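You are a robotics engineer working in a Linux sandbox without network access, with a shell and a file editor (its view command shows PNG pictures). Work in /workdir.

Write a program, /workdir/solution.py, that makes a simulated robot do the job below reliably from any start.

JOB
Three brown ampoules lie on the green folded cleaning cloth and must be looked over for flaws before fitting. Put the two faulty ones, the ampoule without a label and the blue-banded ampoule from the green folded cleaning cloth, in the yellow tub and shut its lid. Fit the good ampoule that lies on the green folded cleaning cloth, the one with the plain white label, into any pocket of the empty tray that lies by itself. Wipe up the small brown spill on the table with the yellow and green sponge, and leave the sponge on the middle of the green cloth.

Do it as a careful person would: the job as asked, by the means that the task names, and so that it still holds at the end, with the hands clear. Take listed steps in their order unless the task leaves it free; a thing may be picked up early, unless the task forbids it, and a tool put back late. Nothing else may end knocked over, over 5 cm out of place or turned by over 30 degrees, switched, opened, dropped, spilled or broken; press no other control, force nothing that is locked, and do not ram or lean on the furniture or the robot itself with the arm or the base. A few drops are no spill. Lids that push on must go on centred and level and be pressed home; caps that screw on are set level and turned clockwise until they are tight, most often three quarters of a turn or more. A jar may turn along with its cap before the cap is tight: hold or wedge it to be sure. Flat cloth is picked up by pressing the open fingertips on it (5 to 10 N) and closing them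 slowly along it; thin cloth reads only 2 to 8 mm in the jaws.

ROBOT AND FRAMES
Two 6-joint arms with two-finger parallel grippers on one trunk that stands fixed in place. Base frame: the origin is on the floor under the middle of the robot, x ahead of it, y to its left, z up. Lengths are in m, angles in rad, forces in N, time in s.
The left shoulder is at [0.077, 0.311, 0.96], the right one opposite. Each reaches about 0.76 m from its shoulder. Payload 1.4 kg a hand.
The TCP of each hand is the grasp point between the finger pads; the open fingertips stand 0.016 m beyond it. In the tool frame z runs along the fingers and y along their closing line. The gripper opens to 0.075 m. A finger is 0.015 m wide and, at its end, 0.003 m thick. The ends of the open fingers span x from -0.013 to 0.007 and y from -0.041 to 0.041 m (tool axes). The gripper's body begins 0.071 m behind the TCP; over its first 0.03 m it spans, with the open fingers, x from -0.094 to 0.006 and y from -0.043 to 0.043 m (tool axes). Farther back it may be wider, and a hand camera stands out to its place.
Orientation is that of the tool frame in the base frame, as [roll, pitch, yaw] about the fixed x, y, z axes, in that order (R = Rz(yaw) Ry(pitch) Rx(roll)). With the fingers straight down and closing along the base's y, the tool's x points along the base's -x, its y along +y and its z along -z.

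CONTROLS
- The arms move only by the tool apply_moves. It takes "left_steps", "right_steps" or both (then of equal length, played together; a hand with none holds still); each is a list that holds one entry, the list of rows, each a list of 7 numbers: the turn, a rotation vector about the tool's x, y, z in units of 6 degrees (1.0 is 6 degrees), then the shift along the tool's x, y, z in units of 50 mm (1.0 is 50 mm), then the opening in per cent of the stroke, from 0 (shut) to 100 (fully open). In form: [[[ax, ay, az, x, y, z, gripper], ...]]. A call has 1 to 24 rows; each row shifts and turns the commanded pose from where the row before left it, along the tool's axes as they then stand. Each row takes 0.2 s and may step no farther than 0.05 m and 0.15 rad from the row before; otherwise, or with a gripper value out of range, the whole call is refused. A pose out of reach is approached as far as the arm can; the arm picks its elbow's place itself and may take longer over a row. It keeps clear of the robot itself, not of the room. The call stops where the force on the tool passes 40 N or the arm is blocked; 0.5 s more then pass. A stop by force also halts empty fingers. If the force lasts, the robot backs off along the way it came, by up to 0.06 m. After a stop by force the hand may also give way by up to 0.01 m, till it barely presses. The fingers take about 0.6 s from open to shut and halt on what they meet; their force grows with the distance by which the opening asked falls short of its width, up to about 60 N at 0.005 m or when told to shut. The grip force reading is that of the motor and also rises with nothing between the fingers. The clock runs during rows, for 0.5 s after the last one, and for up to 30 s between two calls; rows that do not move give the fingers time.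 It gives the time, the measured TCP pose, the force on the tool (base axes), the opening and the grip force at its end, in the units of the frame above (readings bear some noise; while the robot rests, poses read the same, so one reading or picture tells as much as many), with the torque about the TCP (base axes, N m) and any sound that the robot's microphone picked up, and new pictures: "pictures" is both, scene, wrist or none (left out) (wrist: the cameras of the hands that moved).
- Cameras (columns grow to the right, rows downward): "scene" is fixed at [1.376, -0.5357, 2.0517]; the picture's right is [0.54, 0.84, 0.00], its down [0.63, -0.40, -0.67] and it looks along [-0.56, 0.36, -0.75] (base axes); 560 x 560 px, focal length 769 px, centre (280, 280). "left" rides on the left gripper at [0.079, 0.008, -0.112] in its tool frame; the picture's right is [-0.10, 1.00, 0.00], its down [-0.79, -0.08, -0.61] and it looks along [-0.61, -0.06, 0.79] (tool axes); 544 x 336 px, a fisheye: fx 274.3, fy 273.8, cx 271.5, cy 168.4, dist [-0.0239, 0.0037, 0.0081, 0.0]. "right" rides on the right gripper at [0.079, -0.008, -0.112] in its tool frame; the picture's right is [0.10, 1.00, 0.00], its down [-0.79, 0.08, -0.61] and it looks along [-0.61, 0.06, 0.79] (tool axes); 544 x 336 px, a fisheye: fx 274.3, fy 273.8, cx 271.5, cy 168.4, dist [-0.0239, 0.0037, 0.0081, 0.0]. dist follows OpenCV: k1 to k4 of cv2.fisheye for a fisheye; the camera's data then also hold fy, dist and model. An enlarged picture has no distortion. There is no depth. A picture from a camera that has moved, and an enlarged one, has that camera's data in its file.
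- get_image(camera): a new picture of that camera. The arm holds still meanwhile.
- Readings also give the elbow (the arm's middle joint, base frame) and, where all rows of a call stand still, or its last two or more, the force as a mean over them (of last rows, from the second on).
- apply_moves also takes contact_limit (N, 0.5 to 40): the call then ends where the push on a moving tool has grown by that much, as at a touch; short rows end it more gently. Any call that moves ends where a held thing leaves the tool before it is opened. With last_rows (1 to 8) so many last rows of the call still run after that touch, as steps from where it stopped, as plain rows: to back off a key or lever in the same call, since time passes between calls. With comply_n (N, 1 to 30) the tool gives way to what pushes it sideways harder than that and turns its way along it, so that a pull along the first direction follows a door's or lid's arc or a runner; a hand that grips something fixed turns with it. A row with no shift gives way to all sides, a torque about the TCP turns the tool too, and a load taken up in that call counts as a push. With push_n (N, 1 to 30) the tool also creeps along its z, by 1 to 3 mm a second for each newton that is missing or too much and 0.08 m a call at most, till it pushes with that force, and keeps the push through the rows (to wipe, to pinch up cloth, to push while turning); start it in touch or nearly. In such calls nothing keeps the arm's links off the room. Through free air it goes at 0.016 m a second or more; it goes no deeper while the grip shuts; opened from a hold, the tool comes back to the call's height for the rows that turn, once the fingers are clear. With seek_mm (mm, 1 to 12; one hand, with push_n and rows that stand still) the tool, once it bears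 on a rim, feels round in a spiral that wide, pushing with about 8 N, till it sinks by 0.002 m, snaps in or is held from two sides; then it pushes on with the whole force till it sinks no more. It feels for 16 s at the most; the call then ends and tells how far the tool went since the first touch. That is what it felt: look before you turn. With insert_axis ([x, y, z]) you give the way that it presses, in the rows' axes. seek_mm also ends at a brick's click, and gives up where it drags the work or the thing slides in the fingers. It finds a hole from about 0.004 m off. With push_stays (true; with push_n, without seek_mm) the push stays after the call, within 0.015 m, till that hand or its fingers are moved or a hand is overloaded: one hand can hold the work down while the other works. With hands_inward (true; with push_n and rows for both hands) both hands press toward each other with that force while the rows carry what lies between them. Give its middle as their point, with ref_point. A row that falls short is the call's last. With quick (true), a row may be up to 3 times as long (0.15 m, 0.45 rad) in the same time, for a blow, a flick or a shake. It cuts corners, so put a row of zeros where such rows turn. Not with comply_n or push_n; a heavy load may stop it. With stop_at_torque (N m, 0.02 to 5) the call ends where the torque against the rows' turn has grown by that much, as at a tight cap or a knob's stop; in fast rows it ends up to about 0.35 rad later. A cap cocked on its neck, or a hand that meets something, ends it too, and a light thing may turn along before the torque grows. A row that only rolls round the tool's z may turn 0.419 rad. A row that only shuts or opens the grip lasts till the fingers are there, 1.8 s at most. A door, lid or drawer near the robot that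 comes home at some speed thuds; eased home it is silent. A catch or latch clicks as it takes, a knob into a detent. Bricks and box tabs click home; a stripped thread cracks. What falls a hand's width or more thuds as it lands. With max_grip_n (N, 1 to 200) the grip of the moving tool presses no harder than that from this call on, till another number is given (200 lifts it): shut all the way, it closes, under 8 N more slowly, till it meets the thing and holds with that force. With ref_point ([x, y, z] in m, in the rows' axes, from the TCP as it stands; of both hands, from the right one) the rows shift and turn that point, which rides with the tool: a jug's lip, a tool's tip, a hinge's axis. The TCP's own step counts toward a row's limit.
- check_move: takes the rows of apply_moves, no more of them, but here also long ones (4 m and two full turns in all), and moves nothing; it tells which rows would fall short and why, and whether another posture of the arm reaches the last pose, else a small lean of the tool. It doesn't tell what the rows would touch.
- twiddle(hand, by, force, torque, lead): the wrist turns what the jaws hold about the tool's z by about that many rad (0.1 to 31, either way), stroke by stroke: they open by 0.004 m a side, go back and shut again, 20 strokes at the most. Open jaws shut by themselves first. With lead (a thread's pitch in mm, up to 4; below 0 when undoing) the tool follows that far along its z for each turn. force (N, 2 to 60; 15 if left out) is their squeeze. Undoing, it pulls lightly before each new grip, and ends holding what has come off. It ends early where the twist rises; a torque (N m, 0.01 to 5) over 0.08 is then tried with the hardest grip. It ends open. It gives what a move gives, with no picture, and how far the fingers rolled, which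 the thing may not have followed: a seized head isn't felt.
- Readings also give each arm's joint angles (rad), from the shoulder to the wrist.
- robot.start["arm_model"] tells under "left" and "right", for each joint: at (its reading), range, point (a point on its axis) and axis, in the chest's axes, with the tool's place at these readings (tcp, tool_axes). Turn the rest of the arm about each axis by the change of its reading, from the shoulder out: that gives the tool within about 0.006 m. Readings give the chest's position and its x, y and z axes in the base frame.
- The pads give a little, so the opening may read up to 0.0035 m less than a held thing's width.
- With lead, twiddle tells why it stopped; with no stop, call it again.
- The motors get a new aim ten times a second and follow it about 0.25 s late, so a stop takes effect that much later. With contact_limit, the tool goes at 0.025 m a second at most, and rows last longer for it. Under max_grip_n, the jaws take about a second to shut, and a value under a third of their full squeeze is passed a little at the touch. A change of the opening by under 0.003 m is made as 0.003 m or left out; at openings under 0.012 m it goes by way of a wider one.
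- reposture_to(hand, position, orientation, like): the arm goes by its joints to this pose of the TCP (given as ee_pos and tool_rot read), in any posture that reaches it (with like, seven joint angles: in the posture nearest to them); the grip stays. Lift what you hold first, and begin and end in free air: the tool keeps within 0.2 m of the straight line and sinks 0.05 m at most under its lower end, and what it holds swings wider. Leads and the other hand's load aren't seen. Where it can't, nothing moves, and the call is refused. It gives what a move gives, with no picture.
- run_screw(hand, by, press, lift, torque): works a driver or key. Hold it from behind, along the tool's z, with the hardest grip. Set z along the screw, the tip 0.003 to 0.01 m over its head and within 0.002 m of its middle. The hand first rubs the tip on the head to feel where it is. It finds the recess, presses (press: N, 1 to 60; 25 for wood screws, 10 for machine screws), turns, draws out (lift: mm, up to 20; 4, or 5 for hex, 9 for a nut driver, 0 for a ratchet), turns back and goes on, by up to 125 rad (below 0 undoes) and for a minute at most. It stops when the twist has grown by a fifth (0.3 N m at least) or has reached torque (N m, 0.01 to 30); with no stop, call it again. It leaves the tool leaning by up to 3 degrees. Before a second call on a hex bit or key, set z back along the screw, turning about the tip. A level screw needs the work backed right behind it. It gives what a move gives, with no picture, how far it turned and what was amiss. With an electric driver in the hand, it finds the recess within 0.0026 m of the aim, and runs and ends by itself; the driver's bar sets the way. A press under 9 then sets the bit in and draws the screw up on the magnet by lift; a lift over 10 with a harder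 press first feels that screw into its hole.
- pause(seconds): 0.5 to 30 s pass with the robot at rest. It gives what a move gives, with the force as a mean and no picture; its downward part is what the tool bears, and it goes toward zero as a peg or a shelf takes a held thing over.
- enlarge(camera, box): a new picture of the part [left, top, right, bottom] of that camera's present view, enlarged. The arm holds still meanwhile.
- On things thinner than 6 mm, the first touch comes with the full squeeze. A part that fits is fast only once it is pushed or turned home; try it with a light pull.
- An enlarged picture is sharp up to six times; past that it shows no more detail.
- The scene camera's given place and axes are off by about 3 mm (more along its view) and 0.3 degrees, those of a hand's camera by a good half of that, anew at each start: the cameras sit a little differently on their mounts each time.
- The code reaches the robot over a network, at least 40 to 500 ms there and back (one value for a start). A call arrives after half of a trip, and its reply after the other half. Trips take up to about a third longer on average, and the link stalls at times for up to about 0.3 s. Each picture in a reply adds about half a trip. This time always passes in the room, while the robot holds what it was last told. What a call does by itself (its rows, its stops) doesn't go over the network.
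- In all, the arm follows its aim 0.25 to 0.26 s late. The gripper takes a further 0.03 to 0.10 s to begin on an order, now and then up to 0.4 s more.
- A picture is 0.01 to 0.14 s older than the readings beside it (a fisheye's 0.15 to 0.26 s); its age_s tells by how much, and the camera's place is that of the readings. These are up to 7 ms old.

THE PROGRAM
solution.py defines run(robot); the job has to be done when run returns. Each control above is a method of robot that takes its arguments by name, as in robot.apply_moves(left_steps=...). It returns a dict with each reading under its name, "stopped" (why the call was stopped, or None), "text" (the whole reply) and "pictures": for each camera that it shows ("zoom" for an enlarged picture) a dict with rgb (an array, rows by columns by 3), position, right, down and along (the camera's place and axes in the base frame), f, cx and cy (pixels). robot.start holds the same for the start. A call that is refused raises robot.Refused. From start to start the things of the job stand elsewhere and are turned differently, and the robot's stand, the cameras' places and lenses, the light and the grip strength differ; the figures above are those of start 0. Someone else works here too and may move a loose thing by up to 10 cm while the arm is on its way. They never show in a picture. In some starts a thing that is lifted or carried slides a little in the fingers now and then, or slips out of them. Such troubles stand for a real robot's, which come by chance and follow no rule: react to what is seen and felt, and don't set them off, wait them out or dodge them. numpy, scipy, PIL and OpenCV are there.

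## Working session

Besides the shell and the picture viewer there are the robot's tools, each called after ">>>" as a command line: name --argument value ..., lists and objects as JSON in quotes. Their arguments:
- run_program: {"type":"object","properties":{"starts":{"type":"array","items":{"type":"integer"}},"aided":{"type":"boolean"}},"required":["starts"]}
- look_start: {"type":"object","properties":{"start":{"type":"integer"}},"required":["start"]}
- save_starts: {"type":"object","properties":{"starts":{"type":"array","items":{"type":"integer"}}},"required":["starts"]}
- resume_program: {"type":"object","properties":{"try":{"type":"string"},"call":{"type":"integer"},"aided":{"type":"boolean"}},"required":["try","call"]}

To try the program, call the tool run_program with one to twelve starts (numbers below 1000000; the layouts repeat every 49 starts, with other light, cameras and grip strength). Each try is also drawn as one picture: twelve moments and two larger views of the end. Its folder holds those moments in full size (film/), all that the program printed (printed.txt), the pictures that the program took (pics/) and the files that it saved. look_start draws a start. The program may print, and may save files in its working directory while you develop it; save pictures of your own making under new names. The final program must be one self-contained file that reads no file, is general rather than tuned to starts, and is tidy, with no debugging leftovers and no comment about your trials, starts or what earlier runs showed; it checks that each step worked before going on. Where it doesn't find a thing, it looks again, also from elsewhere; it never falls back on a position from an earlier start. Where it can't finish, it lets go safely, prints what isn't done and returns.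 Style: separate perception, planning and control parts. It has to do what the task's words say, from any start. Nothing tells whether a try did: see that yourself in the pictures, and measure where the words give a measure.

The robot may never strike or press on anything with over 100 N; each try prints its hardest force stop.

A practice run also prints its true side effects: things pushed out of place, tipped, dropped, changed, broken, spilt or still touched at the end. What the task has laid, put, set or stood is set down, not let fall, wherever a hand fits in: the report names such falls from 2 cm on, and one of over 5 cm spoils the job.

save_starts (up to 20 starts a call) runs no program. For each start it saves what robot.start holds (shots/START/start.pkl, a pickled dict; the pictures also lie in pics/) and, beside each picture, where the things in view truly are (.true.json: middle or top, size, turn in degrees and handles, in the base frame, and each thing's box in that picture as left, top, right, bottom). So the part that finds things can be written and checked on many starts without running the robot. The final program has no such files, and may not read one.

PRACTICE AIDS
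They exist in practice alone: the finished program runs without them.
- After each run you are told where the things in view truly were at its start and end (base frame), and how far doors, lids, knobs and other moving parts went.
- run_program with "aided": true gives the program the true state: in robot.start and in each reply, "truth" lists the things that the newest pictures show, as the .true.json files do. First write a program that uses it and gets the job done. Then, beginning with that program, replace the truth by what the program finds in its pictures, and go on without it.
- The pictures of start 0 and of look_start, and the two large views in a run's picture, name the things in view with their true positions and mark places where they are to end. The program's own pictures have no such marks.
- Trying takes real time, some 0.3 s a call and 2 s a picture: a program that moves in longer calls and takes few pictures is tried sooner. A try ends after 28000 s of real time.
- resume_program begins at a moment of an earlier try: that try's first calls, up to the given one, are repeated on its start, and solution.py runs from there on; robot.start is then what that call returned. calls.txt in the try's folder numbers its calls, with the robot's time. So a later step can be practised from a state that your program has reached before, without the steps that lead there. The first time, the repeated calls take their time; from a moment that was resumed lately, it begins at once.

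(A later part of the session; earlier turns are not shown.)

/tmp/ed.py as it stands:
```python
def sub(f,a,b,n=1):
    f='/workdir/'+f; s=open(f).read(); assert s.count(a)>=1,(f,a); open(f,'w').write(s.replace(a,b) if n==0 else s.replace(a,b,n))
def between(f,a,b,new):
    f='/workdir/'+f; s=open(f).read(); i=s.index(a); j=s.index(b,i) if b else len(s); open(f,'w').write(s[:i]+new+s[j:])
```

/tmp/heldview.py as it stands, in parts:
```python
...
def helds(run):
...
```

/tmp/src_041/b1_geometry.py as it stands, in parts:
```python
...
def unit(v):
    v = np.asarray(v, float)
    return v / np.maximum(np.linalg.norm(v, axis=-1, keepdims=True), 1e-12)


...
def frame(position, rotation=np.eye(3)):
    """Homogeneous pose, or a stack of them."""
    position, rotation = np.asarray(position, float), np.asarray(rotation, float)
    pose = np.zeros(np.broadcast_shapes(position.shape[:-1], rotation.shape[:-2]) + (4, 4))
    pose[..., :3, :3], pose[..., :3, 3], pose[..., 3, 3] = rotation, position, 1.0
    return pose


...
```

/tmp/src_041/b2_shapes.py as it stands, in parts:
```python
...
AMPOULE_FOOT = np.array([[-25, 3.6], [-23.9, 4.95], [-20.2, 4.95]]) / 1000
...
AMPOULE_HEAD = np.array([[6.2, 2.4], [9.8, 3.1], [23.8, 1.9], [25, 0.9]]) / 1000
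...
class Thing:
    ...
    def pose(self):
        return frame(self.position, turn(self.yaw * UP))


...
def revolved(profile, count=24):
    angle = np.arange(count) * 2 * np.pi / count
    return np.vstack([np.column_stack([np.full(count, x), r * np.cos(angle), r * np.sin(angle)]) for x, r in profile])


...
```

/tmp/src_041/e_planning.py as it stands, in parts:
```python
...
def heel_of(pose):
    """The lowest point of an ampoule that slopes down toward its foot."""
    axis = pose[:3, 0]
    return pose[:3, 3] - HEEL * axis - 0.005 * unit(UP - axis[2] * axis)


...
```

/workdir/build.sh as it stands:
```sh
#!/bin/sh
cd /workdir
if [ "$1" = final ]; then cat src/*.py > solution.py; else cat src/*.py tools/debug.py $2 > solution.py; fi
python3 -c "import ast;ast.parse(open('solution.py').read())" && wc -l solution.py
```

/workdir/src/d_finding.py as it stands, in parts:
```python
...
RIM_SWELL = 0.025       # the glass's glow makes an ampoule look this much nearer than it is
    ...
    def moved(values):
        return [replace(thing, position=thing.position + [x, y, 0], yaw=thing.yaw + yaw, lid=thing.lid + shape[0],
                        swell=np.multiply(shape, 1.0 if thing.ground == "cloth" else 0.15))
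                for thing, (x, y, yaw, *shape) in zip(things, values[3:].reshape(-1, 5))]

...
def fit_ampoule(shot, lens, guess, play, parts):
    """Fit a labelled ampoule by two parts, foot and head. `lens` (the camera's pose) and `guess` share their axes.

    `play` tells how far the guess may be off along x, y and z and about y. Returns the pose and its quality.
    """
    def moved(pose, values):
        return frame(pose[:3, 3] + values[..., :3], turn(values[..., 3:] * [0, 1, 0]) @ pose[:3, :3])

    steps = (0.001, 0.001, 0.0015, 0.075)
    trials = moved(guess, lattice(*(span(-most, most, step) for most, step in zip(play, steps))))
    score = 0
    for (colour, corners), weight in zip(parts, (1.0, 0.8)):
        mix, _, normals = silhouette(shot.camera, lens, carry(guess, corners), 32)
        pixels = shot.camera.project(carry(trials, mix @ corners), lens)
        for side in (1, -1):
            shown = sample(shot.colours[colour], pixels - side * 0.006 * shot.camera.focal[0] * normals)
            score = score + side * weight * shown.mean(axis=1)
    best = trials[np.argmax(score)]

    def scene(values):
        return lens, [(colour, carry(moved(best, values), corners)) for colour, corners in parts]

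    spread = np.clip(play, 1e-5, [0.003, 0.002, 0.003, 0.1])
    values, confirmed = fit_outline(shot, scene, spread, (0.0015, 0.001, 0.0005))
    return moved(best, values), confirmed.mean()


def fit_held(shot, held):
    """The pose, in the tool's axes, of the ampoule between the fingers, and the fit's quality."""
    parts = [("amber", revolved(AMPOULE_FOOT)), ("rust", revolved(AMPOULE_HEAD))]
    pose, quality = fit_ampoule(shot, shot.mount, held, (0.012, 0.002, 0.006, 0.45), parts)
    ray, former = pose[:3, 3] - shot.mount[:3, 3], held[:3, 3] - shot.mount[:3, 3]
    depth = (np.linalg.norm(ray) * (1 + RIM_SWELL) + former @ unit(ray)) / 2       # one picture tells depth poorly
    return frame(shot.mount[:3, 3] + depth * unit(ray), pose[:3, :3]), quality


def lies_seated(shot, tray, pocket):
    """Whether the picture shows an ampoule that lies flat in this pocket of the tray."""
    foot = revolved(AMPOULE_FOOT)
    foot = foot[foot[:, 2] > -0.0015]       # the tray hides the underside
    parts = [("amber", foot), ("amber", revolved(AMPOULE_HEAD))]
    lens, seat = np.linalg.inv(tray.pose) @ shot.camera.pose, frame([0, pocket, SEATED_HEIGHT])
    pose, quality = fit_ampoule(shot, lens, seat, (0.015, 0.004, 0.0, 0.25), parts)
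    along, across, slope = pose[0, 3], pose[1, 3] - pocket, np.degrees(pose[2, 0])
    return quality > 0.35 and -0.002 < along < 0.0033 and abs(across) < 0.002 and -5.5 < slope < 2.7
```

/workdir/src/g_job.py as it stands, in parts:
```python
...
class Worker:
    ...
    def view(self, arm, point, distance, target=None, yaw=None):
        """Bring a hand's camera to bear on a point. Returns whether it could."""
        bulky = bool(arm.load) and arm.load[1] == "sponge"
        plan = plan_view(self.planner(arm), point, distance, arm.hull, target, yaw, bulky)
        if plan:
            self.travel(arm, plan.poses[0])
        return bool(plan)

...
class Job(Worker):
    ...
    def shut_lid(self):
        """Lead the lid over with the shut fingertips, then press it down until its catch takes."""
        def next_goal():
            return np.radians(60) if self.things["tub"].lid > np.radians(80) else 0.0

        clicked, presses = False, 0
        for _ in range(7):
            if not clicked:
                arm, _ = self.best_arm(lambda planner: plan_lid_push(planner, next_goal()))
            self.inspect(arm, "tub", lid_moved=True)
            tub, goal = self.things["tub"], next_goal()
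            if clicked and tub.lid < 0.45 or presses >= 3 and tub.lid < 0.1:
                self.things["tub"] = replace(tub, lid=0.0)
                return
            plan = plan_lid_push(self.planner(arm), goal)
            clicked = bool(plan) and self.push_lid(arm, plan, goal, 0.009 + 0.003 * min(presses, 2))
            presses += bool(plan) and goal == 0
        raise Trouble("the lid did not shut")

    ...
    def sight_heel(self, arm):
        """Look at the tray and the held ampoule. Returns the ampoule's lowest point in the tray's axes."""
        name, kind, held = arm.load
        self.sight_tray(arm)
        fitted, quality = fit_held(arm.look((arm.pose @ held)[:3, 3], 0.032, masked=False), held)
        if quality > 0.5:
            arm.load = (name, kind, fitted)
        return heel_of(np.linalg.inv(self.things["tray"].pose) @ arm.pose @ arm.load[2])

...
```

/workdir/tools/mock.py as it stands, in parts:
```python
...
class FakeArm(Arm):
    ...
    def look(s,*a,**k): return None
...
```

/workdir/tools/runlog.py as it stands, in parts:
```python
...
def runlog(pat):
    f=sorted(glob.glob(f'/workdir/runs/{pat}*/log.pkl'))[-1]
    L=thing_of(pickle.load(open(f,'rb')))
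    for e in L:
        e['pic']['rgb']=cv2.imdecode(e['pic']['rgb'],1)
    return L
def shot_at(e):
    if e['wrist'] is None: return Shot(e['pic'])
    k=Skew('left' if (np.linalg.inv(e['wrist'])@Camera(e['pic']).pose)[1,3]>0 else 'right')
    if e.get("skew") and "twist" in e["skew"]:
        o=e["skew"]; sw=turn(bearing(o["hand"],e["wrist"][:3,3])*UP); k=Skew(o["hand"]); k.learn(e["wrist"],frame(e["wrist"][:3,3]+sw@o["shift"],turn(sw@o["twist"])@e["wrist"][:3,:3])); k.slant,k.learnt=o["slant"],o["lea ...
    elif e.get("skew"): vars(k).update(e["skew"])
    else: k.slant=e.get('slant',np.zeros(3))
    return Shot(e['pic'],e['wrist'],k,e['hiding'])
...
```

View /tmp/v.png

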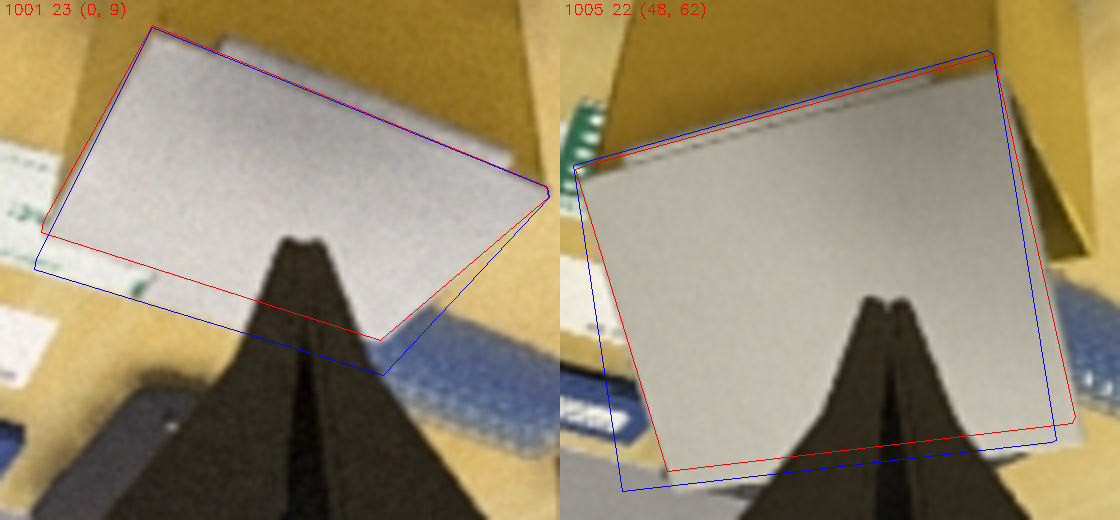

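```bash
cd /workdir && python3 /tmp/heldview.py "[('032_start723451',[0,1,2])]" && python3 - <<'EOF'
import sys; __name__='m'
exec(open('/tmp/heldview.py').read())
L=runlog('032_start723451'); H=helds('032_start723451'); s=shot_at(L[H[1][0]])
im=cv2.imread('/tmp/v.png'); t=[cv2.cvtColor(cv2.resize((255*s.colours[c]).astype(np.uint8),(400,400)),8) for c in ('amber','rust','rust')]
cv2.imwrite('/tmp/v.png',np.vstack([im,np.hstack(t)]))
EOF
```

```text
(no output)
```

View /tmp/v.png

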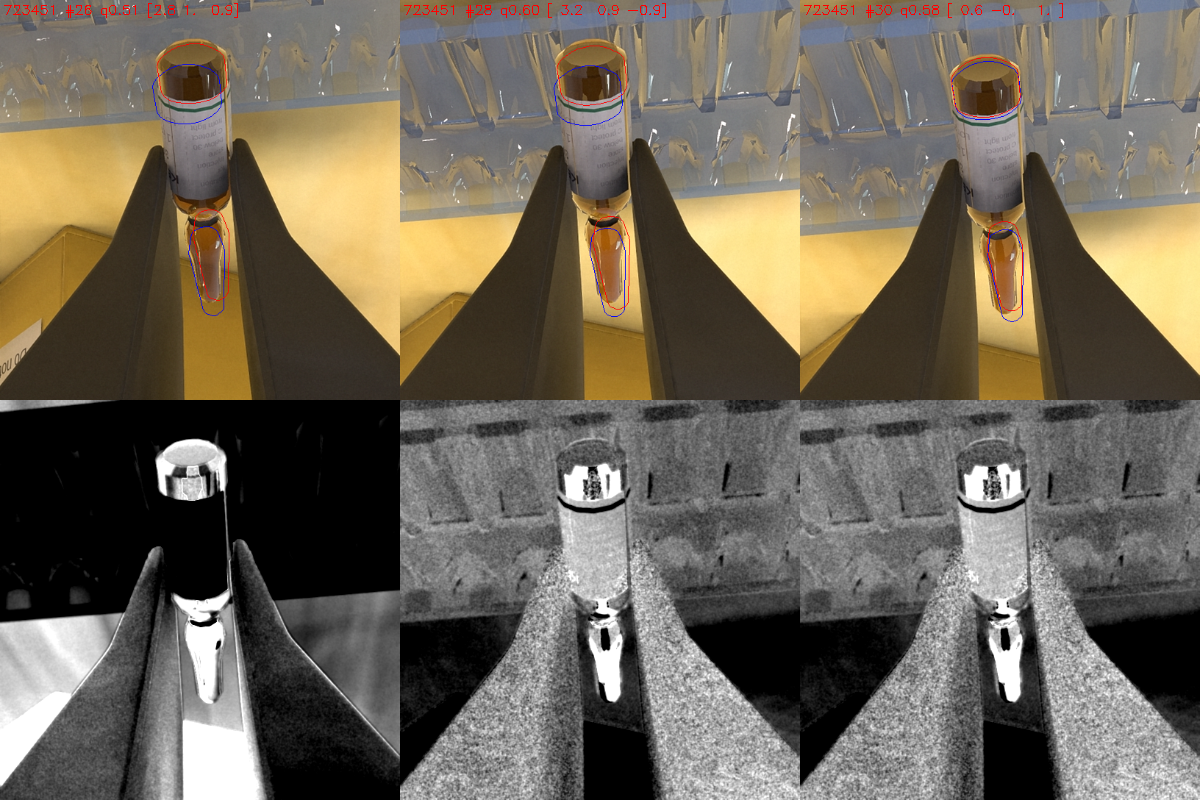

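```bash
cd /workdir && python3 - <<'EOF'
exec(open('/tmp/ed.py').read())
f='src/d_finding.py'
sub(f,'''    `play` tells how far the guess may be off along x, y and z and about y. Returns the pose and its quality.
''','''    `play` tells how far the guess may be off along x, y and z and about y.
    Returns the pose and how well the picture confirms each part.
''')
sub(f,'return moved(best, values), confirmed.mean()','return moved(best, values), confirmed')
between(f,'def fit_held(shot, held):','def lies_seated','''def fit_held(shot, held):
    """The pose, in the tool's axes, of the ampoule between the fingers; as before if its foot is not in plain view."""
    parts = [("amber", revolved(AMPOULE_FOOT)), ("rust", revolved(AMPOULE_HEAD))]
    pose, (foot, _) = fit_ampoule(shot, shot.mount, held, (0.012, 0.002, 0.006, 0.45), parts)
    ray, former = pose[:3, 3] - shot.mount[:3, 3], held[:3, 3] - shot.mount[:3, 3]
    depth = (np.linalg.norm(ray) * (1 + RIM_SWELL) + former @ unit(ray)) / 2       # one picture tells depth poorly
    return frame(shot.mount[:3, 3] + depth * unit(ray), pose[:3, :3]) if foot > 0.65 else held


''')
sub(f,'pose, quality = fit_ampoule(shot, lens, seat,','pose, shares = fit_ampoule(shot, lens, seat,')
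sub(f,'return quality > 0.35 and -0.002 < along','return shares.mean() > 0.35 and -0.002 < along')
f='src/g_job.py'
between(f,'        fitted, quality = fit_held(','        return heel_of(np.linalg.inv(self.things["tray"]','''        arm.load = (name, kind, fit_held(arm.look((arm.pose @ held)[:3, 3], 0.032, masked=False), held))
''')
sub(f,'presses >= 3 and tub.lid < 0.1','presses >= 3 and tub.lid < 0.2')
EOF
grep -n "fit_held\|fit_ampoule\|lid_angle" src/*.py tools/mock.py tools/debug.py | cut -c1-150; awk 'length>120' src/*.py
```

```text
src/d_finding.py:224:def lid_angle(shot, tub):
src/d_finding.py:255:def fit_ampoule(shot, lens, guess, play, parts):
src/d_finding.py:283:def fit_held(shot, held):
src/d_finding.py:286:    pose, (foot, _) = fit_ampoule(shot, shot.mount, held, (0.012, 0.002, 0.006, 0.45), parts)
src/d_finding.py:298:    pose, shares = fit_ampoule(shot, lens, seat, (0.015, 0.004, 0.0, 0.25), parts)
src/d_world.py:48:        return self._match_tub(shot, replace(tub, lid=lid_angle(shot, tub)), reach) if lid_moved else (score, tub)
src/g_job.py:427:        arm.load = (name, kind, fit_held(arm.look((arm.pose @ held)[:3, 3], 0.032, masked=False), held))
tools/debug.py:70:trace(None, 'spill_left', args=False); trace(None, 'lies_seated', args=False, after=lambda *a: true_seat(None)); trace(None, 'fit_am
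```

```bash
cd /workdir && ./build.sh dev && python3 tools/mock.py "range(10,13)" 2>&1 | tail -5 | cut -c1-150
```

```text
2089 solution.py
10 (10) baR31 blR24 lL1 lR1 plL6 SLIDE68c0.2tw-0le-0 spR24 8s
11 (11) baL6 blL6 lR2 lR2 plL6 SLIDE57c3.8tw11le-6 spR37 7s
12 (12) baL6 blL6 lL1 lL1 plL6 SLIDE68c1.3tw-0le0 spR36 7s
```

>>> run_program --starts '[95292,147011,147018,147029,196016,196025,196031,196038,196041,196044,196030,196005]'

```text
start 95292: the program ran to its end; ended at 369 s after 218 calls; force stops 0; side effects: none; picture: runs/042_start95292/film.png
truly, at the start (base frame, m): unlabelled ampoule middle [0.496, 0.22, 0.745], turned -90.0 degrees; yellow reject tub top [0.628, -0.087, 0.723], turned -129.0 degrees; blue-banded ampoule middle [0.496, 0.17, 0.745], turned -90.0 degrees; reject tub lid middle [0.682, -0.131, 0.856], turned to 120.2 degrees (shut 0.0, open 125.0); ampoule middle [0.496, 0.115, 0.745], turned -90.0 degrees; empty ampoule tray top [0.44, -0.03, 0.721], turned -90.0 degrees; sponge middle [0.481, -0.319, 0.736]; folded cleaning cloth middle [0.49, 0.17, 0.73], turned -90.0 degrees; empty ampoule tray middle [0.44, -0.03, 0.723], turned -90.0 degrees; long carton flap middle [0.646, 0.628, 0.874], turned to 128.0 degrees (shut 0.0, open 170.0)
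truly, at the end (base frame, m): yellow reject tub top [0.629, -0.086, 0.723], turned -128.0 degrees; reject tub lid middle [0.627, -0.084, 0.817], turned to -0.0 degrees (shut 0.0, open 125.0); ampoule middle [0.437, -0.035, 0.726], turned 90.0 degrees; empty ampoule tray top [0.438, -0.029, 0.721], turned -90.0 degrees; sponge middle [0.503, 0.166, 0.756]; folded cleaning cloth middle [0.494, 0.168, 0.73], turned -90.0 degrees; long carton flap middle [0.646, 0.628, 0.874], turned to 128.0 degrees (shut 0.0, open 170.0)
truly, parts that move: reject tub lid turns from 0 (shut) to 125 (open) degrees: 120.2 at the start, -0 to 120.2 on the way, -0 at the end; long carton flap turns from 0 (shut) to 170 (open) degrees: 128 at the start, 128 to 128 on the way, 128 at the end; carton side panel turns from 86 (shut) to 0 (open) degrees: 86 at the start, 1.2 to 86 on the way, 1.2 at the end; carton front panel turns from 86 (shut) to 0 (open) degrees: 86 at the start, 1.2 to 86 on the way, 1.2 at the end; carton end flap turns from 0 (shut) to 92 (open) degrees: 90 at the start, 90 to 90 on the way, 90 at the end; carton end flap turns from 0 (shut) to 92 (open) degrees: 90 at the start, 90 to 90 on the way, 90 at the end; carton end flap turns from 0 (shut) to 92 (open) degrees: 90 at the start, 0 to 90 on the way, 90 at the end; carton side panel turns from 86 (shut) to 0 (open) degrees: 86 at the start, 86 to 86 on the way, 86 at the end
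done: find the things
done: put the ampoule without a label in the tub
done: put the blue-banded ampoule in the tub
done: shut the tub's lid
done: fit the good ampoule into the tray
done: wipe up the spill
done: leave the sponge on the middle of the cloth
done: clear the hands

start 147011: the program ran to its end; ended at 362 s after 223 calls; force stops 0; side effects: none; picture: runs/042_start147011/film.png
truly, at the start (base frame, m): unlabelled ampoule middle [0.496, 0.27, 0.745], turned -90.0 degrees; yellow reject tub top [0.668, 0.037, 0.723], turned -139.0 degrees; blue-banded ampoule middle [0.496, 0.22, 0.745], turned -90.0 degrees; reject tub lid middle [0.714, -0.016, 0.856], turned to 120.2 degrees (shut 0.0, open 125.0); ampoule middle [0.496, 0.165, 0.745], turned -90.0 degrees; empty ampoule tray top [0.44, 0.02, 0.721], turned -90.0 degrees; sponge middle [0.578, -0.147, 0.736]; folded cleaning cloth middle [0.49, 0.22, 0.73], turned -90.0 degrees; empty ampoule tray middle [0.44, 0.02, 0.723], turned -90.0 degrees
truly, at the end (base frame, m): yellow reject tub top [0.668, 0.038, 0.723], turned -139.0 degrees; reject tub lid middle [0.666, 0.04, 0.817], turned to -0.0 degrees (shut 0.0, open 125.0); ampoule middle [0.44, 0.015, 0.726], turned 90.0 degrees; empty ampoule tray top [0.439, 0.022, 0.721], turned -91.0 degrees; sponge middle [0.492, 0.22, 0.756]; folded cleaning cloth middle [0.491, 0.217, 0.73], turned -90.0 degrees
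truly, parts that move: reject tub lid turns from 0 (shut) to 125 (open) degrees: 120.2 at the start, -0 to 120.2 on the way, -0 at the end; carton side panel turns from 86 (shut) to 0 (open) degrees: 86 at the start, 1.2 to 86 on the way, 1.2 at the end; carton front panel turns from 86 (shut) to 0 (open) degrees: 86 at the start, 1.2 to 86 on the way, 1.2 at the end; carton end flap turns from 0 (shut) to 92 (open) degrees: 90 at the start, 90 to 90 on the way, 90 at the end; carton end flap turns from 0 (shut) to 92 (open) degrees: 90 at the start, 90 to 90 on the way, 90 at the end; carton end flap turns from 0 (shut) to 92 (open) degrees: 0 at the start, 0 to 0 on the way, 0 at the end; carton end flap turns from 0 (shut) to 92 (open) degrees: 90 at the start, 0 to 90 on the way, 0 at the end; carton side panel turns from 86 (shut) to 0 (open) degrees: 86 at the start, 86 to 86 on the way, 86 at the end
done: find the things
done: put the ampoule without a label in the tub
done: put the blue-banded ampoule in the tub
done: shut the tub's lid
done: fit the good ampoule into the tray
done: wipe up the spill
done: leave the sponge on the middle of the cloth
done: clear the hands

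start 147018: the program ran to its end; ended at 447 s after 234 calls; force stops 0; side effects: none; picture: runs/042_start147018/film.png
truly, at the start (base frame, m): unlabelled ampoule middle [0.496, 0.27, 0.745], turned -90.0 degrees; blue-banded ampoule middle [0.496, 0.22, 0.745], turned -90.0 degrees; reject tub lid middle [0.553, -0.024, 0.856], turned to 120.2 degrees (shut 0.0, open 125.0); ampoule middle [0.496, 0.165, 0.745], turned -90.0 degrees; empty ampoule tray top [0.44, 0.02, 0.721], turned -90.0 degrees; sponge middle [0.619, -0.251, 0.736]; folded cleaning cloth middle [0.49, 0.22, 0.73], turned -90.0 degrees; empty ampoule tray middle [0.44, 0.02, 0.723], turned -90.0 degrees; yellow reject tub middle [0.563, 0.046, 0.767], turned 172.0 degrees
truly, at the end (base frame, m): yellow reject tub top [0.563, 0.045, 0.723], turned 172.0 degrees; reject tub lid middle [0.563, 0.048, 0.817], turned to -0.0 degrees (shut 0.0, open 125.0); ampoule middle [0.439, 0.013, 0.726], turned -90.0 degrees; empty ampoule tray top [0.44, 0.02, 0.721], turned -90.0 degrees; sponge middle [0.494, 0.224, 0.756]; folded cleaning cloth middle [0.491, 0.219, 0.73], turned -90.0 degrees
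truly, parts that move: reject tub lid turns from 0 (shut) to 125 (open) degrees: 120.2 at the start, -0 to 120.2 on the way, -0 at the end; carton side panel turns from 86 (shut) to 0 (open) degrees: 86 at the start, 86 to 86 on the way, 86 at the end; carton front panel turns from 86 (shut) to 0 (open) degrees: 86 at the start, 1.2 to 86 on the way, 1.2 at the end; carton end flap turns from 0 (shut) to 92 (open) degrees: 90 at the start, 0 to 90 on the way, 90 at the end; carton side panel turns from 86 (shut) to 0 (open) degrees: 1.2 at the start, 1.2 to 1.2 on the way, 1.2 at the end; carton end flap turns from 0 (shut) to 92 (open) degrees: 90 at the start, 90 to 90 on the way, 90 at the end; carton end flap turns from 0 (shut) to 92 (open) degrees: 90 at the start, 90 to 90 on the way, 90 at the end; carton side panel turns from 86 (shut) to 0 (open) degrees: 86 at the start, 1.2 to 86 on the way, 1.2 at the end
done: find the things
done: put the ampoule without a label in the tub
done: put the blue-banded ampoule in the tub
done: shut the tub's lid
done: fit the good ampoule into the tray
done: wipe up the spill
done: leave the sponge on the middle of the cloth
done: clear the hands

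start 147029: the program ran to its end; ended at 383 s after 228 calls; force stops 0; side effects: none; picture: runs/042_start147029/film.png
truly, at the start (base frame, m): unlabelled ampoule middle [0.396, 0.22, 0.745], turned -90.0 degrees; yellow reject tub top [0.493, -0.106, 0.723], turned 124.0 degrees; blue-banded ampoule middle [0.396, 0.17, 0.745], turned -90.0 degrees; reject tub lid middle [0.435, -0.145, 0.856], turned to 120.2 degrees (shut 0.0, open 125.0); ampoule middle [0.396, 0.115, 0.745], turned -90.0 degrees; empty ampoule tray top [0.34, -0.03, 0.721], turned -90.0 degrees; sponge middle [0.46, -0.362, 0.736]; folded cleaning cloth middle [0.39, 0.17, 0.73], turned -90.0 degrees; empty ampoule tray middle [0.34, -0.03, 0.723], turned -90.0 degrees; yellow reject tub middle [0.494, -0.106, 0.767], turned 124.0 degrees; long carton flap middle [0.546, 0.628, 0.874], turned to 128.0 degrees (shut 0.0, open 170.0); short carton flap middle [0.414, 0.791, 0.824], turned to 3.9 degrees (shut 0.0, open 170.0); ampoule middle [0.508, 0.715, 0.782], turned -106.0 degrees; ampoule middle [0.509, 0.728, 0.775], turned 124.0 degrees
truly, at the end (base frame, m): yellow reject tub top [0.493, -0.105, 0.723], turned 124.0 degrees; reject tub lid middle [0.496, -0.104, 0.817], turned to -0.0 degrees (shut 0.0, open 125.0); ampoule middle [0.338, -0.036, 0.726], turned -91.0 degrees; empty ampoule tray top [0.338, -0.029, 0.721], turned -90.0 degrees; sponge middle [0.384, 0.185, 0.756]; folded cleaning cloth middle [0.393, 0.169, 0.73], turned -91.0 degrees; carton side panel middle [0.555, -0.432, 0.73], turned to 1.2 degrees (shut 86.0, open 0.0); carton end flap middle [0.567, -0.521, 0.721], turned to 90.0 degrees (shut 0.0, open 92.0); carton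 front panel middle [0.587, -0.44, 0.738], turned to 1.2 degrees (shut 86.0, open 0.0)
truly, parts that move: reject tub lid turns from 0 (shut) to 125 (open) degrees: 120.2 at the start, -0 to 120.2 on the way, -0 at the end; long carton flap turns from 0 (shut) to 170 (open) degrees: 128 at the start, 128 to 140 on the way, 140 at the end; short carton flap turns from 0 (shut) to 170 (open) degrees: 3.9 at the start, 3.9 to 3.9 on the way, 3.9 at the end; carton side panel turns from 86 (shut) to 0 (open) degrees: 1.2 at the start, 1.2 to 86 on the way, 1.2 at the end; carton end flap turns from 0 (shut) to 92 (open) degrees: 90 at the start, 0 to 90 on the way, 90 at the end; carton front panel turns from 86 (shut) to 0 (open) degrees: 1.2 at the start, 1.2 to 86 on the way, 1.2 at the end; carton side panel turns from 86 (shut) to 0 (open) degrees: 1.2 at the start, 1.2 to 1.2 on the way, 1.2 at the end; carton side panel turns from 86 (shut) to 0 (open) degrees: 1.2 at the start, 1.2 to 1.2 on the way, 1.2 at the end
done: find the things
done: put the ampoule without a label in the tub
done: put the blue-banded ampoule in the tub
done: shut the tub's lid
done: fit the good ampoule into the tray
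done: wipe up the spill
done: leave the sponge on the middle of the cloth
done: clear the hands

start 196016: the program ran to its end; ended at 332 s after 222 calls; force stops 0; side effects: none; picture: runs/042_start196016/film.png
truly, at the start (base frame, m): unlabelled ampoule middle [0.396, 0.27, 0.745], turned -90.0 degrees; blue-banded ampoule middle [0.396, 0.22, 0.745], turned -90.0 degrees; reject tub lid middle [0.644, -0.087, 0.856], turned to 120.0 degrees (shut 0.0, open 125.0); ampoule middle [0.396, 0.165, 0.745], turned -90.0 degrees; empty ampoule tray top [0.34, 0.02, 0.721], turned -90.0 degrees; sponge middle [0.56, -0.212, 0.736]; folded cleaning cloth middle [0.39, 0.22, 0.73], turned -90.0 degrees; empty ampoule tray middle [0.34, 0.02, 0.723], turned -90.0 degrees; yellow reject tub middle [0.582, -0.053, 0.768], turned -118.0 degrees
truly, at the end (base frame, m): yellow reject tub top [0.583, -0.053, 0.723], turned -118.0 degrees; reject tub lid middle [0.579, -0.051, 0.818], turned to -0.0 degrees (shut 0.0, open 125.0); ampoule middle [0.339, 0.014, 0.726], turned -91.0 degrees; empty ampoule tray top [0.34, 0.021, 0.721], turned -90.0 degrees; sponge middle [0.391, 0.217, 0.756]; folded cleaning cloth middle [0.392, 0.218, 0.73], turned -90.0 degrees; long carton flap middle [0.546, 0.678, 0.874], turned to 128.0 degrees (shut 0.0, open 170.0); carton side panel middle [0.555, -0.382, 0.73], turned to 1.2 degrees (shut 86.0, open 0.0); carton front panel middle [0.587, -0.39, 0.738], turned to 1.2 degrees (shut 86.0, open 0.0)
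truly, parts that move: reject tub lid turns from 0 (shut) to 125 (open) degrees: 120 at the start, -0 to 120.1 on the way, -0 at the end; long carton flap turns from 0 (shut) to 170 (open) degrees: 128 at the start, 128 to 128 on the way, 128 at the end; short carton flap turns from 0 (shut) to 170 (open) degrees: 3.9 at the start, 3.9 to 3.9 on the way, 3.9 at the end; carton side panel turns from 86 (shut) to 0 (open) degrees: 1.2 at the start, 1.2 to 86 on the way, 1.2 at the end; carton end flap turns from 0 (shut) to 92 (open) degrees: 90 at the start, 0 to 90 on the way, 0 at the end; carton front panel turns from 86 (shut) to 0 (open) degrees: 1.2 at the start, 1.2 to 86 on the way, 1.2 at the end; carton side panel turns from 86 (shut) to 0 (open) degrees: 1.2 at the start, 1.2 to 1.2 on the way, 1.2 at the end; carton end flap turns from 0 (shut) to 92 (open) degrees: 0 at the start, 0 to 0 on the way, 0 at the end
done: find the things
done: put the ampoule without a label in the tub
done: put the blue-banded ampoule in the tub
done: shut the tub's lid
done: fit the good ampoule into the tray
done: wipe up the spill
done: leave the sponge on the middle of the cloth
done: clear the hands

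start 196025: the program ran to its end; ended at 366 s after 234 calls; force stops 0; side effects: none; picture: runs/042_start196025/film.png
truly, at the start (base frame, m): unlabelled ampoule middle [0.496, 0.27, 0.745], turned -90.0 degrees; blue-banded ampoule middle [0.496, 0.22, 0.745], turned -90.0 degrees; reject tub lid middle [0.598, -0.097, 0.856], turned to 120.2 degrees (shut 0.0, open 125.0); ampoule middle [0.496, 0.165, 0.745], turned -90.0 degrees; empty ampoule tray top [0.44, 0.02, 0.721], turned -90.0 degrees; sponge middle [0.628, -0.237, 0.736]; folded cleaning cloth middle [0.49, 0.22, 0.73], turned -90.0 degrees; empty ampoule tray middle [0.44, 0.02, 0.723], turned -90.0 degrees
truly, at the end (base frame, m): yellow reject tub top [0.64, -0.039, 0.723], turned 145.0 degrees; reject tub lid middle [0.641, -0.037, 0.817], turned to -0.0 degrees (shut 0.0, open 125.0); ampoule middle [0.44, 0.014, 0.726], turned 90.0 degrees; empty ampoule tray top [0.44, 0.021, 0.721], turned -90.0 degrees; sponge middle [0.495, 0.223, 0.756]; folded cleaning cloth middle [0.49, 0.216, 0.73], turned -90.0 degrees
truly, parts that move: reject tub lid turns from 0 (shut) to 125 (open) degrees: 120.2 at the start, -0 to 120.2 on the way, -0 at the end; carton side panel turns from 86 (shut) to 0 (open) degrees: 1.2 at the start, 1.2 to 86 on the way, 1.2 at the end; carton front panel turns from 86 (shut) to 0 (open) degrees: 1.2 at the start, 1.2 to 86 on the way, 1.2 at the end; carton end flap turns from 0 (shut) to 92 (open) degrees: 0 at the start, 0 to 0 on the way, 0 at the end; carton end flap turns from 0 (shut) to 92 (open) degrees: 90 at the start, 90 to 90 on the way, 90 at the end; carton side panel turns from 86 (shut) to 0 (open) degrees: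 86 at the start, 86 to 86 on the way, 86 at the end; carton end flap turns from 0 (shut) to 92 (open) degrees: 90 at the start, 90 to 90 on the way, 90 at the end; carton end flap turns from 0 (shut) to 92 (open) degrees: 90 at the start, 90 to 90 on the way, 90 at the end
done: find the things
done: put the ampoule without a label in the tub
done: put the blue-banded ampoule in the tub
done: shut the tub's lid
done: fit the good ampoule into the tray
done: wipe up the spill
done: leave the sponge on the middle of the cloth
done: clear the hands

start 196031: the program ran to its end; ended at 336 s after 227 calls; force stops 0; side effects: none; picture: runs/042_start196031/film.png
truly, at the start (base frame, m): unlabelled ampoule middle [0.496, 0.17, 0.745], turned -90.0 degrees; yellow reject tub top [0.592, -0.092, 0.723], turned -103.0 degrees; blue-banded ampoule middle [0.496, 0.12, 0.745], turned -90.0 degrees; reject tub lid middle [0.66, -0.108, 0.856], turned to 120.2 degrees (shut 0.0, open 125.0); ampoule middle [0.496, 0.065, 0.745], turned -90.0 degrees; empty ampoule tray top [0.44, -0.08, 0.721], turned -90.0 degrees; sponge middle [0.57, -0.252, 0.736]; folded cleaning cloth middle [0.49, 0.12, 0.73], turned -90.0 degrees; empty ampoule tray middle [0.44, -0.08, 0.723], turned -90.0 degrees; yellow reject tub middle [0.591, -0.092, 0.767], turned -103.0 degrees; long carton flap middle [0.646, 0.578, 0.874], turned to 128.0 degrees (shut 0.0, open 170.0); short carton flap middle [0.514, 0.741, 0.824], turned to 3.9 degrees (shut 0.0, open 170.0)
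truly, at the end (base frame, m): reject tub lid middle [0.588, -0.091, 0.817], turned to -0.0 degrees (shut 0.0, open 125.0); ampoule middle [0.437, -0.086, 0.726], turned -90.0 degrees; empty ampoule tray top [0.439, -0.079, 0.721], turned -91.0 degrees; sponge middle [0.496, 0.121, 0.756]; folded cleaning cloth middle [0.491, 0.115, 0.73], turned -90.0 degrees
truly, parts that move: reject tub lid turns from 0 (shut) to 125 (open) degrees: 120.2 at the start, -0 to 120.2 on the way, -0 at the end; long carton flap turns from 0 (shut) to 170 (open) degrees: 128 at the start, 128 to 128 on the way, 128 at the end; short carton flap turns from 0 (shut) to 170 (open) degrees: 3.9 at the start, 3.9 to 3.9 on the way, 3.9 at the end; carton side panel turns from 86 (shut) to 0 (open) degrees: 86 at the start, 1.2 to 86 on the way, 1.2 at the end; carton front panel turns from 86 (shut) to 0 (open) degrees: 86 at the start, 1.2 to 86 on the way, 86 at the end; carton end flap turns from 0 (shut) to 92 (open) degrees: 90 at the start, 90 to 90 on the way, 90 at the end; carton end flap turns from 0 (shut) to 92 (open) degrees: 0 at the start, 0 to 0 on the way, 0 at the end; carton end flap turns from 0 (shut) to 92 (open) degrees: 90 at the start, 0 to 90 on the way, 90 at the end
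done: find the things
done: put the ampoule without a label in the tub
done: put the blue-banded ampoule in the tub
done: shut the tub's lid
done: fit the good ampoule into the tray
done: wipe up the spill
done: leave the sponge on the middle of the cloth
done: clear the hands

start 196038: the program ran to its end; ended at 349 s after 245 calls; force stops 0; side effects: none; picture: runs/042_start196038/film.png
truly, at the start (base frame, m): unlabelled ampoule middle [0.446, 0.17, 0.745], turned -90.0 degrees; yellow reject tub top [0.566, -0.16, 0.723], turned 6.0 degrees; blue-banded ampoule middle [0.446, 0.12, 0.745], turned -90.0 degrees; reject tub lid middle [0.559, -0.09, 0.856], turned to 120.2 degrees (shut 0.0, open 125.0); ampoule middle [0.446, 0.065, 0.745], turned -90.0 degrees; empty ampoule tray top [0.39, -0.08, 0.721], turned -90.0 degrees; sponge middle [0.526, -0.368, 0.736]; folded cleaning cloth middle [0.44, 0.12, 0.73], turned -90.0 degrees; empty ampoule tray middle [0.39, -0.08, 0.723], turned -90.0 degrees; long carton flap middle [0.596, 0.578, 0.874], turned to 128.0 degrees (shut 0.0, open 170.0); yellow reject tub middle [0.566, -0.161, 0.767], turned 6.0 degrees; short carton flap middle [0.464, 0.741, 0.824], turned to 3.9 degrees (shut 0.0, open 170.0)
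truly, at the end (base frame, m): reject tub lid middle [0.566, -0.164, 0.817], turned to -0.0 degrees (shut 0.0, open 125.0); ampoule middle [0.39, -0.087, 0.726], turned -90.0 degrees; empty ampoule tray top [0.39, -0.081, 0.721], turned -90.0 degrees; sponge middle [0.447, 0.127, 0.756]; folded cleaning cloth middle [0.442, 0.118, 0.73], turned -90.0 degrees; long carton flap middle [0.596, 0.578, 0.874], turned to 128.0 degrees (shut 0.0, open 170.0); carton side panel middle [0.605, -0.482, 0.73], turned to 1.2 degrees (shut 86.0, open 0.0)
truly, parts that move: reject tub lid turns from 0 (shut) to 125 (open) degrees: 120.2 at the start, -0 to 120.2 on the way, -0 at the end; long carton flap turns from 0 (shut) to 170 (open) degrees: 128 at the start, 128 to 128 on the way, 128 at the end; short carton flap turns from 0 (shut) to 170 (open) degrees: 3.9 at the start, 3.9 to 3.9 on the way, 3.9 at the end; carton side panel turns from 86 (shut) to 0 (open) degrees: 1.2 at the start, 1.2 to 86 on the way, 1.2 at the end; carton front panel turns from 86 (shut) to 0 (open) degrees: 86 at the start, 1.2 to 86 on the way, 1.2 at the end; carton end flap turns from 0 (shut) to 92 (open) degrees: 90 at the start, 90 to 90 on the way, 90 at the end; carton end flap turns from 0 (shut) to 92 (open) degrees: 90 at the start, 90 to 90 on the way, 90 at the end; carton end flap turns from 0 (shut) to 92 (open) degrees: 90 at the start, 0 to 90 on the way, 0 at the end
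done: find the things
done: put the ampoule without a label in the tub
done: put the blue-banded ampoule in the tub
done: shut the tub's lid
done: fit the good ampoule into the tray
done: wipe up the spill
done: leave the sponge on the middle of the cloth
done: clear the hands

start 196041: the program ran to its end; ended at 476 s after 286 calls; force stops 0; side effects: none; picture: runs/042_start196041/film.png
truly, at the start (base frame, m): unlabelled ampoule middle [0.446, 0.22, 0.745], turned -90.0 degrees; yellow reject tub top [0.602, -0.079, 0.723], turned 57.0 degrees; blue-banded ampoule middle [0.446, 0.17, 0.745], turned -90.0 degrees; reject tub lid middle [0.543, -0.041, 0.856], turned to 120.2 degrees (shut 0.0, open 125.0); ampoule middle [0.446, 0.115, 0.745], turned -90.0 degrees; empty ampoule tray top [0.39, -0.03, 0.721], turned -90.0 degrees; sponge middle [0.616, -0.293, 0.736]; folded cleaning cloth middle [0.44, 0.17, 0.73], turned -90.0 degrees; empty ampoule tray middle [0.39, -0.03, 0.723], turned -90.0 degrees; long carton flap middle [0.596, 0.628, 0.874], turned to 128.0 degrees (shut 0.0, open 170.0); ampoule middle [0.508, 0.684, 0.769], turned -83.0 degrees; short carton flap middle [0.464, 0.791, 0.824], turned to 3.9 degrees (shut 0.0, open 170.0); yellow reject tub middle [0.603, -0.08, 0.767], turned 57.0 degrees
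truly, at the end (base frame, m): yellow reject tub top [0.603, -0.08, 0.723], turned 57.0 degrees; reject tub lid middle [0.605, -0.081, 0.817], turned to -0.0 degrees (shut 0.0, open 125.0); ampoule middle [0.389, -0.037, 0.726], turned 90.0 degrees; empty ampoule tray top [0.39, -0.031, 0.721], turned -90.0 degrees; sponge middle [0.44, 0.174, 0.756]; folded cleaning cloth middle [0.442, 0.17, 0.73], turned -90.0 degrees; long carton flap middle [0.596, 0.628, 0.874], turned to 128.0 degrees (shut 0.0, open 170.0); ampoule middle [0.508, 0.684, 0.769], turned -83.0 degrees; carton side panel middle [0.605, -0.432, 0.73], turned to 1.2 degrees (shut 86.0, open 0.0)
truly, parts that move: reject tub lid turns from 0 (shut) to 125 (open) degrees: 120.2 at the start, -0 to 120.2 on the way, -0 at the end; long carton flap turns from 0 (shut) to 170 (open) degrees: 128 at the start, 128 to 128 on the way, 128 at the end; short carton flap turns from 0 (shut) to 170 (open) degrees: 3.9 at the start, 3.9 to 3.9 on the way, 3.9 at the end; carton side panel turns from 86 (shut) to 0 (open) degrees: 1.2 at the start, 1.2 to 86 on the way, 1.2 at the end; carton side panel turns from 86 (shut) to 0 (open) degrees: 1.2 at the start, 1.2 to 1.2 on the way, 1.2 at the end; carton end flap turns from 0 (shut) to 92 (open) degrees: 0 at the start, 0 to 90 on the way, 0 at the end; carton front panel turns from 86 (shut) to 0 (open) degrees: 1.2 at the start, 1.2 to 86 on the way, 1.2 at the end; carton side panel turns from 86 (shut) to 0 (open) degrees: 1.2 at the start, 1.2 to 1.2 on the way, 1.2 at the end
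done: find the things
done: put the ampoule without a label in the tub
  trouble: the grip missed the ampoule
done: put the blue-banded ampoule in the tub
done: shut the tub's lid
done: fit the good ampoule into the tray
done: wipe up the spill
done: leave the sponge on the middle of the cloth
done: clear the hands

start 196044: the program ran to its end; ended at 363 s after 225 calls; force stops 0; side effects: none; picture: runs/042_start196044/film.png
truly, at the start (base frame, m): unlabelled ampoule middle [0.496, 0.22, 0.745], turned -90.0 degrees; blue-banded ampoule middle [0.496, 0.17, 0.745], turned -90.0 degrees; reject tub lid middle [0.586, 0.034, 0.856], turned to 120.2 degrees (shut 0.0, open 125.0); ampoule middle [0.496, 0.115, 0.745], turned -90.0 degrees; empty ampoule tray top [0.44, -0.03, 0.721], turned -90.0 degrees; sponge middle [0.688, -0.294, 0.736]; folded cleaning cloth middle [0.49, 0.17, 0.73], turned -90.0 degrees; empty ampoule tray middle [0.44, -0.03, 0.723], turned -90.0 degrees; yellow reject tub middle [0.583, -0.037, 0.767], turned -3.0 degrees; long carton flap middle [0.646, 0.628, 0.874], turned to 128.0 degrees (shut 0.0, open 170.0)
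truly, at the end (base frame, m): yellow reject tub top [0.583, -0.036, 0.723], turned -3.0 degrees; reject tub lid middle [0.583, -0.04, 0.817], turned to -0.0 degrees (shut 0.0, open 125.0); ampoule middle [0.439, -0.035, 0.726], turned 90.0 degrees; empty ampoule tray top [0.44, -0.029, 0.721], turned -90.0 degrees; sponge middle [0.5, 0.164, 0.756]; folded cleaning cloth middle [0.491, 0.168, 0.73], turned -90.0 degrees; long carton flap middle [0.646, 0.628, 0.874], turned to 128.0 degrees (shut 0.0, open 170.0)
truly, parts that move: reject tub lid turns from 0 (shut) to 125 (open) degrees: 120.2 at the start, -0 to 120.2 on the way, -0 at the end; long carton flap turns from 0 (shut) to 170 (open) degrees: 128 at the start, 128 to 128 on the way, 128 at the end; carton side panel turns from 86 (shut) to 0 (open) degrees: 86 at the start, 86 to 86 on the way, 86 at the end; carton front panel turns from 86 (shut) to 0 (open) degrees: 86 at the start, 1.2 to 86 on the way, 1.2 at the end; carton end flap turns from 0 (shut) to 92 (open) degrees: 90 at the start, 90 to 90 on the way, 90 at the end; carton end flap turns from 0 (shut) to 92 (open) degrees: 90 at the start, 90 to 90 on the way, 90 at the end; carton side panel turns from 86 (shut) to 0 (open) degrees: 86 at the start, 86 to 86 on the way, 86 at the end; carton end flap turns from 0 (shut) to 92 (open) degrees: 0 at the start, 0 to 0 on the way, 0 at the end
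done: find the things
done: put the ampoule without a label in the tub
done: put the blue-banded ampoule in the tub
done: shut the tub's lid
done: fit the good ampoule into the tray
done: wipe up the spill
done: leave the sponge on the middle of the cloth
done: clear the hands

start 196030: the program ran to its end; ended at 967 s after 639 calls; force stops 0; side effects: day carton was pushed out of place; day ampoule was pushed out of place; sponge was laid on the spill, not wiped over it; picture: runs/042_start196030/film.png
truly, at the start (base frame, m): unlabelled ampoule middle [0.396, 0.22, 0.745], turned -90.0 degrees; yellow reject tub top [0.463, -0.189, 0.723], turned 90.0 degrees; blue-banded ampoule middle [0.396, 0.17, 0.745], turned -90.0 degrees; reject tub lid middle [0.393, -0.189, 0.856], turned to 120.2 degrees (shut 0.0, open 125.0); ampoule middle [0.396, 0.115, 0.745], turned -90.0 degrees; empty ampoule tray top [0.34, -0.03, 0.721], turned -90.0 degrees; sponge middle [0.422, -0.356, 0.736]; folded cleaning cloth middle [0.39, 0.17, 0.73], turned -90.0 degrees; yellow reject tub middle [0.464, -0.189, 0.767], turned 90.0 degrees; empty ampoule tray middle [0.34, -0.03, 0.723], turned -90.0 degrees; long carton flap middle [0.546, 0.628, 0.874], turned to 128.0 degrees (shut 0.0, open 170.0); short carton flap middle [0.414, 0.791, 0.824], turned to 3.9 degrees (shut 0.0, open 170.0); ampoule middle [0.508, 0.715, 0.782], turned -106.0 degrees; ampoule middle [0.617, 0.366, 0.73], turned 4.0 degrees
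truly, at the end (base frame, m): reject tub lid middle [0.467, -0.189, 0.817], turned to -0.0 degrees (shut 0.0, open 125.0); ampoule middle [0.341, -0.037, 0.726], turned -90.0 degrees; empty ampoule tray top [0.34, -0.03, 0.721], turned -90.0 degrees; sponge middle [0.407, 0.149, 0.756]; folded cleaning cloth middle [0.409, 0.145, 0.73], turned -84.0 degrees; carton side panel middle [0.555, -0.432, 0.73], turned to 1.2 degrees (shut 86.0, open 0.0); yellow reject tub middle [0.464, -0.189, 0.767], turned 90.0 degrees; carton front panel middle [0.587, -0.44, 0.738], turned to 1.2 degrees (shut 86.0, open 0.0)
truly, parts that move: reject tub lid turns from 0 (shut) to 125 (open) degrees: 120.2 at the start, -0 to 120.2 on the way, -0 at the end; long carton flap turns from 0 (shut) to 170 (open) degrees: 128 at the start, 128 to 128 on the way, 128 at the end; short carton flap turns from 0 (shut) to 170 (open) degrees: 3.9 at the start, 3.9 to 3.9 on the way, 3.9 at the end; carton side panel turns from 86 (shut) to 0 (open) degrees: 1.2 at the start, 1.2 to 86 on the way, 1.2 at the end; carton end flap turns from 0 (shut) to 92 (open) degrees: 90 at the start, 0 to 90 on the way, 90 at the end; carton front panel turns from 86 (shut) to 0 (open) degrees: 1.2 at the start, 1.2 to 86 on the way, 1.2 at the end; carton side panel turns from 86 (shut) to 0 (open) degrees: 86 at the start, 86 to 86 on the way, 86 at the end; carton side panel turns from 86 (shut) to 0 (open) degrees: 1.2 at the start, 1.2 to 1.2 on the way, 1.2 at the end
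done: find the things
done: put the ampoule without a label in the tub
done: put the blue-banded ampoule in the tub
done: shut the tub's lid
done: fit the good ampoule into the tray
  trouble: the spill is out of reach
  trouble: the spill is out of reach
  trouble: the spill was not found
  trouble: the spill is out of reach
  trouble: some of the spill is left
NOT DONE: wipe up the spill (some of the spill is left)
  trouble: the sponge lies off the middle of the cloth
done: leave the sponge on the middle of the cloth
done: clear the hands

start 196005: the program ran to its end; ended at 341 s after 231 calls; force stops 0; side effects: none; picture: runs/042_start196005/film.png
truly, at the start (base frame, m): unlabelled ampoule middle [0.446, 0.22, 0.745], turned -90.0 degrees; blue-banded ampoule middle [0.446, 0.17, 0.745], turned -90.0 degrees; reject tub lid middle [0.509, -0.135, 0.856], turned to 120.2 degrees (shut 0.0, open 125.0); ampoule middle [0.446, 0.115, 0.745], turned -90.0 degrees; empty ampoule tray top [0.39, -0.03, 0.721], turned -90.0 degrees; sponge middle [0.625, -0.231, 0.736]; folded cleaning cloth middle [0.44, 0.17, 0.73], turned -90.0 degrees; empty ampoule tray middle [0.39, -0.03, 0.723], turned -90.0 degrees; yellow reject tub middle [0.496, -0.065, 0.767], turned -169.0 degrees
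truly, at the end (base frame, m): yellow reject tub top [0.496, -0.066, 0.723], turned -169.0 degrees; reject tub lid middle [0.495, -0.063, 0.817], turned to -0.0 degrees (shut 0.0, open 125.0); ampoule middle [0.39, -0.039, 0.726], turned -90.0 degrees; empty ampoule tray top [0.39, -0.032, 0.721], turned -90.0 degrees; sponge middle [0.436, 0.176, 0.756]; folded cleaning cloth middle [0.442, 0.166, 0.73], turned -91.0 degrees; long carton flap middle [0.596, 0.628, 0.874], turned to 128.0 degrees (shut 0.0, open 170.0); carton side panel middle [0.605, -0.432, 0.73], turned to 1.2 degrees (shut 86.0, open 0.0)
truly, parts that move: reject tub lid turns from 0 (shut) to 125 (open) degrees: 120.2 at the start, -0 to 120.2 on the way, -0 at the end; long carton flap turns from 0 (shut) to 170 (open) degrees: 128 at the start, 128 to 128 on the way, 128 at the end; short carton flap turns from 0 (shut) to 170 (open) degrees: 3.9 at the start, 3.9 to 3.9 on the way, 3.9 at the end; carton side panel turns from 86 (shut) to 0 (open) degrees: 1.2 at the start, 1.2 to 86 on the way, 1.2 at the end; carton side panel turns from 86 (shut) to 0 (open) degrees: 1.2 at the start, 1.2 to 1.2 on the way, 1.2 at the end; carton end flap turns from 0 (shut) to 92 (open) degrees: 0 at the start, 0 to 0 on the way, 0 at the end; carton front panel turns from 86 (shut) to 0 (open) degrees: 1.2 at the start, 1.2 to 86 on the way, 1.2 at the end; carton side panel turns from 86 (shut) to 0 (open) degrees: 1.2 at the start, 1.2 to 1.2 on the way, 1.2 at the end
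done: find the things
done: put the ampoule without a label in the tub
done: put the blue-banded ampoule in the tub
done: shut the tub's lid
done: fit the good ampoule into the tray
done: wipe up the spill
done: leave the sponge on the middle of the cloth
done: clear the hands
```

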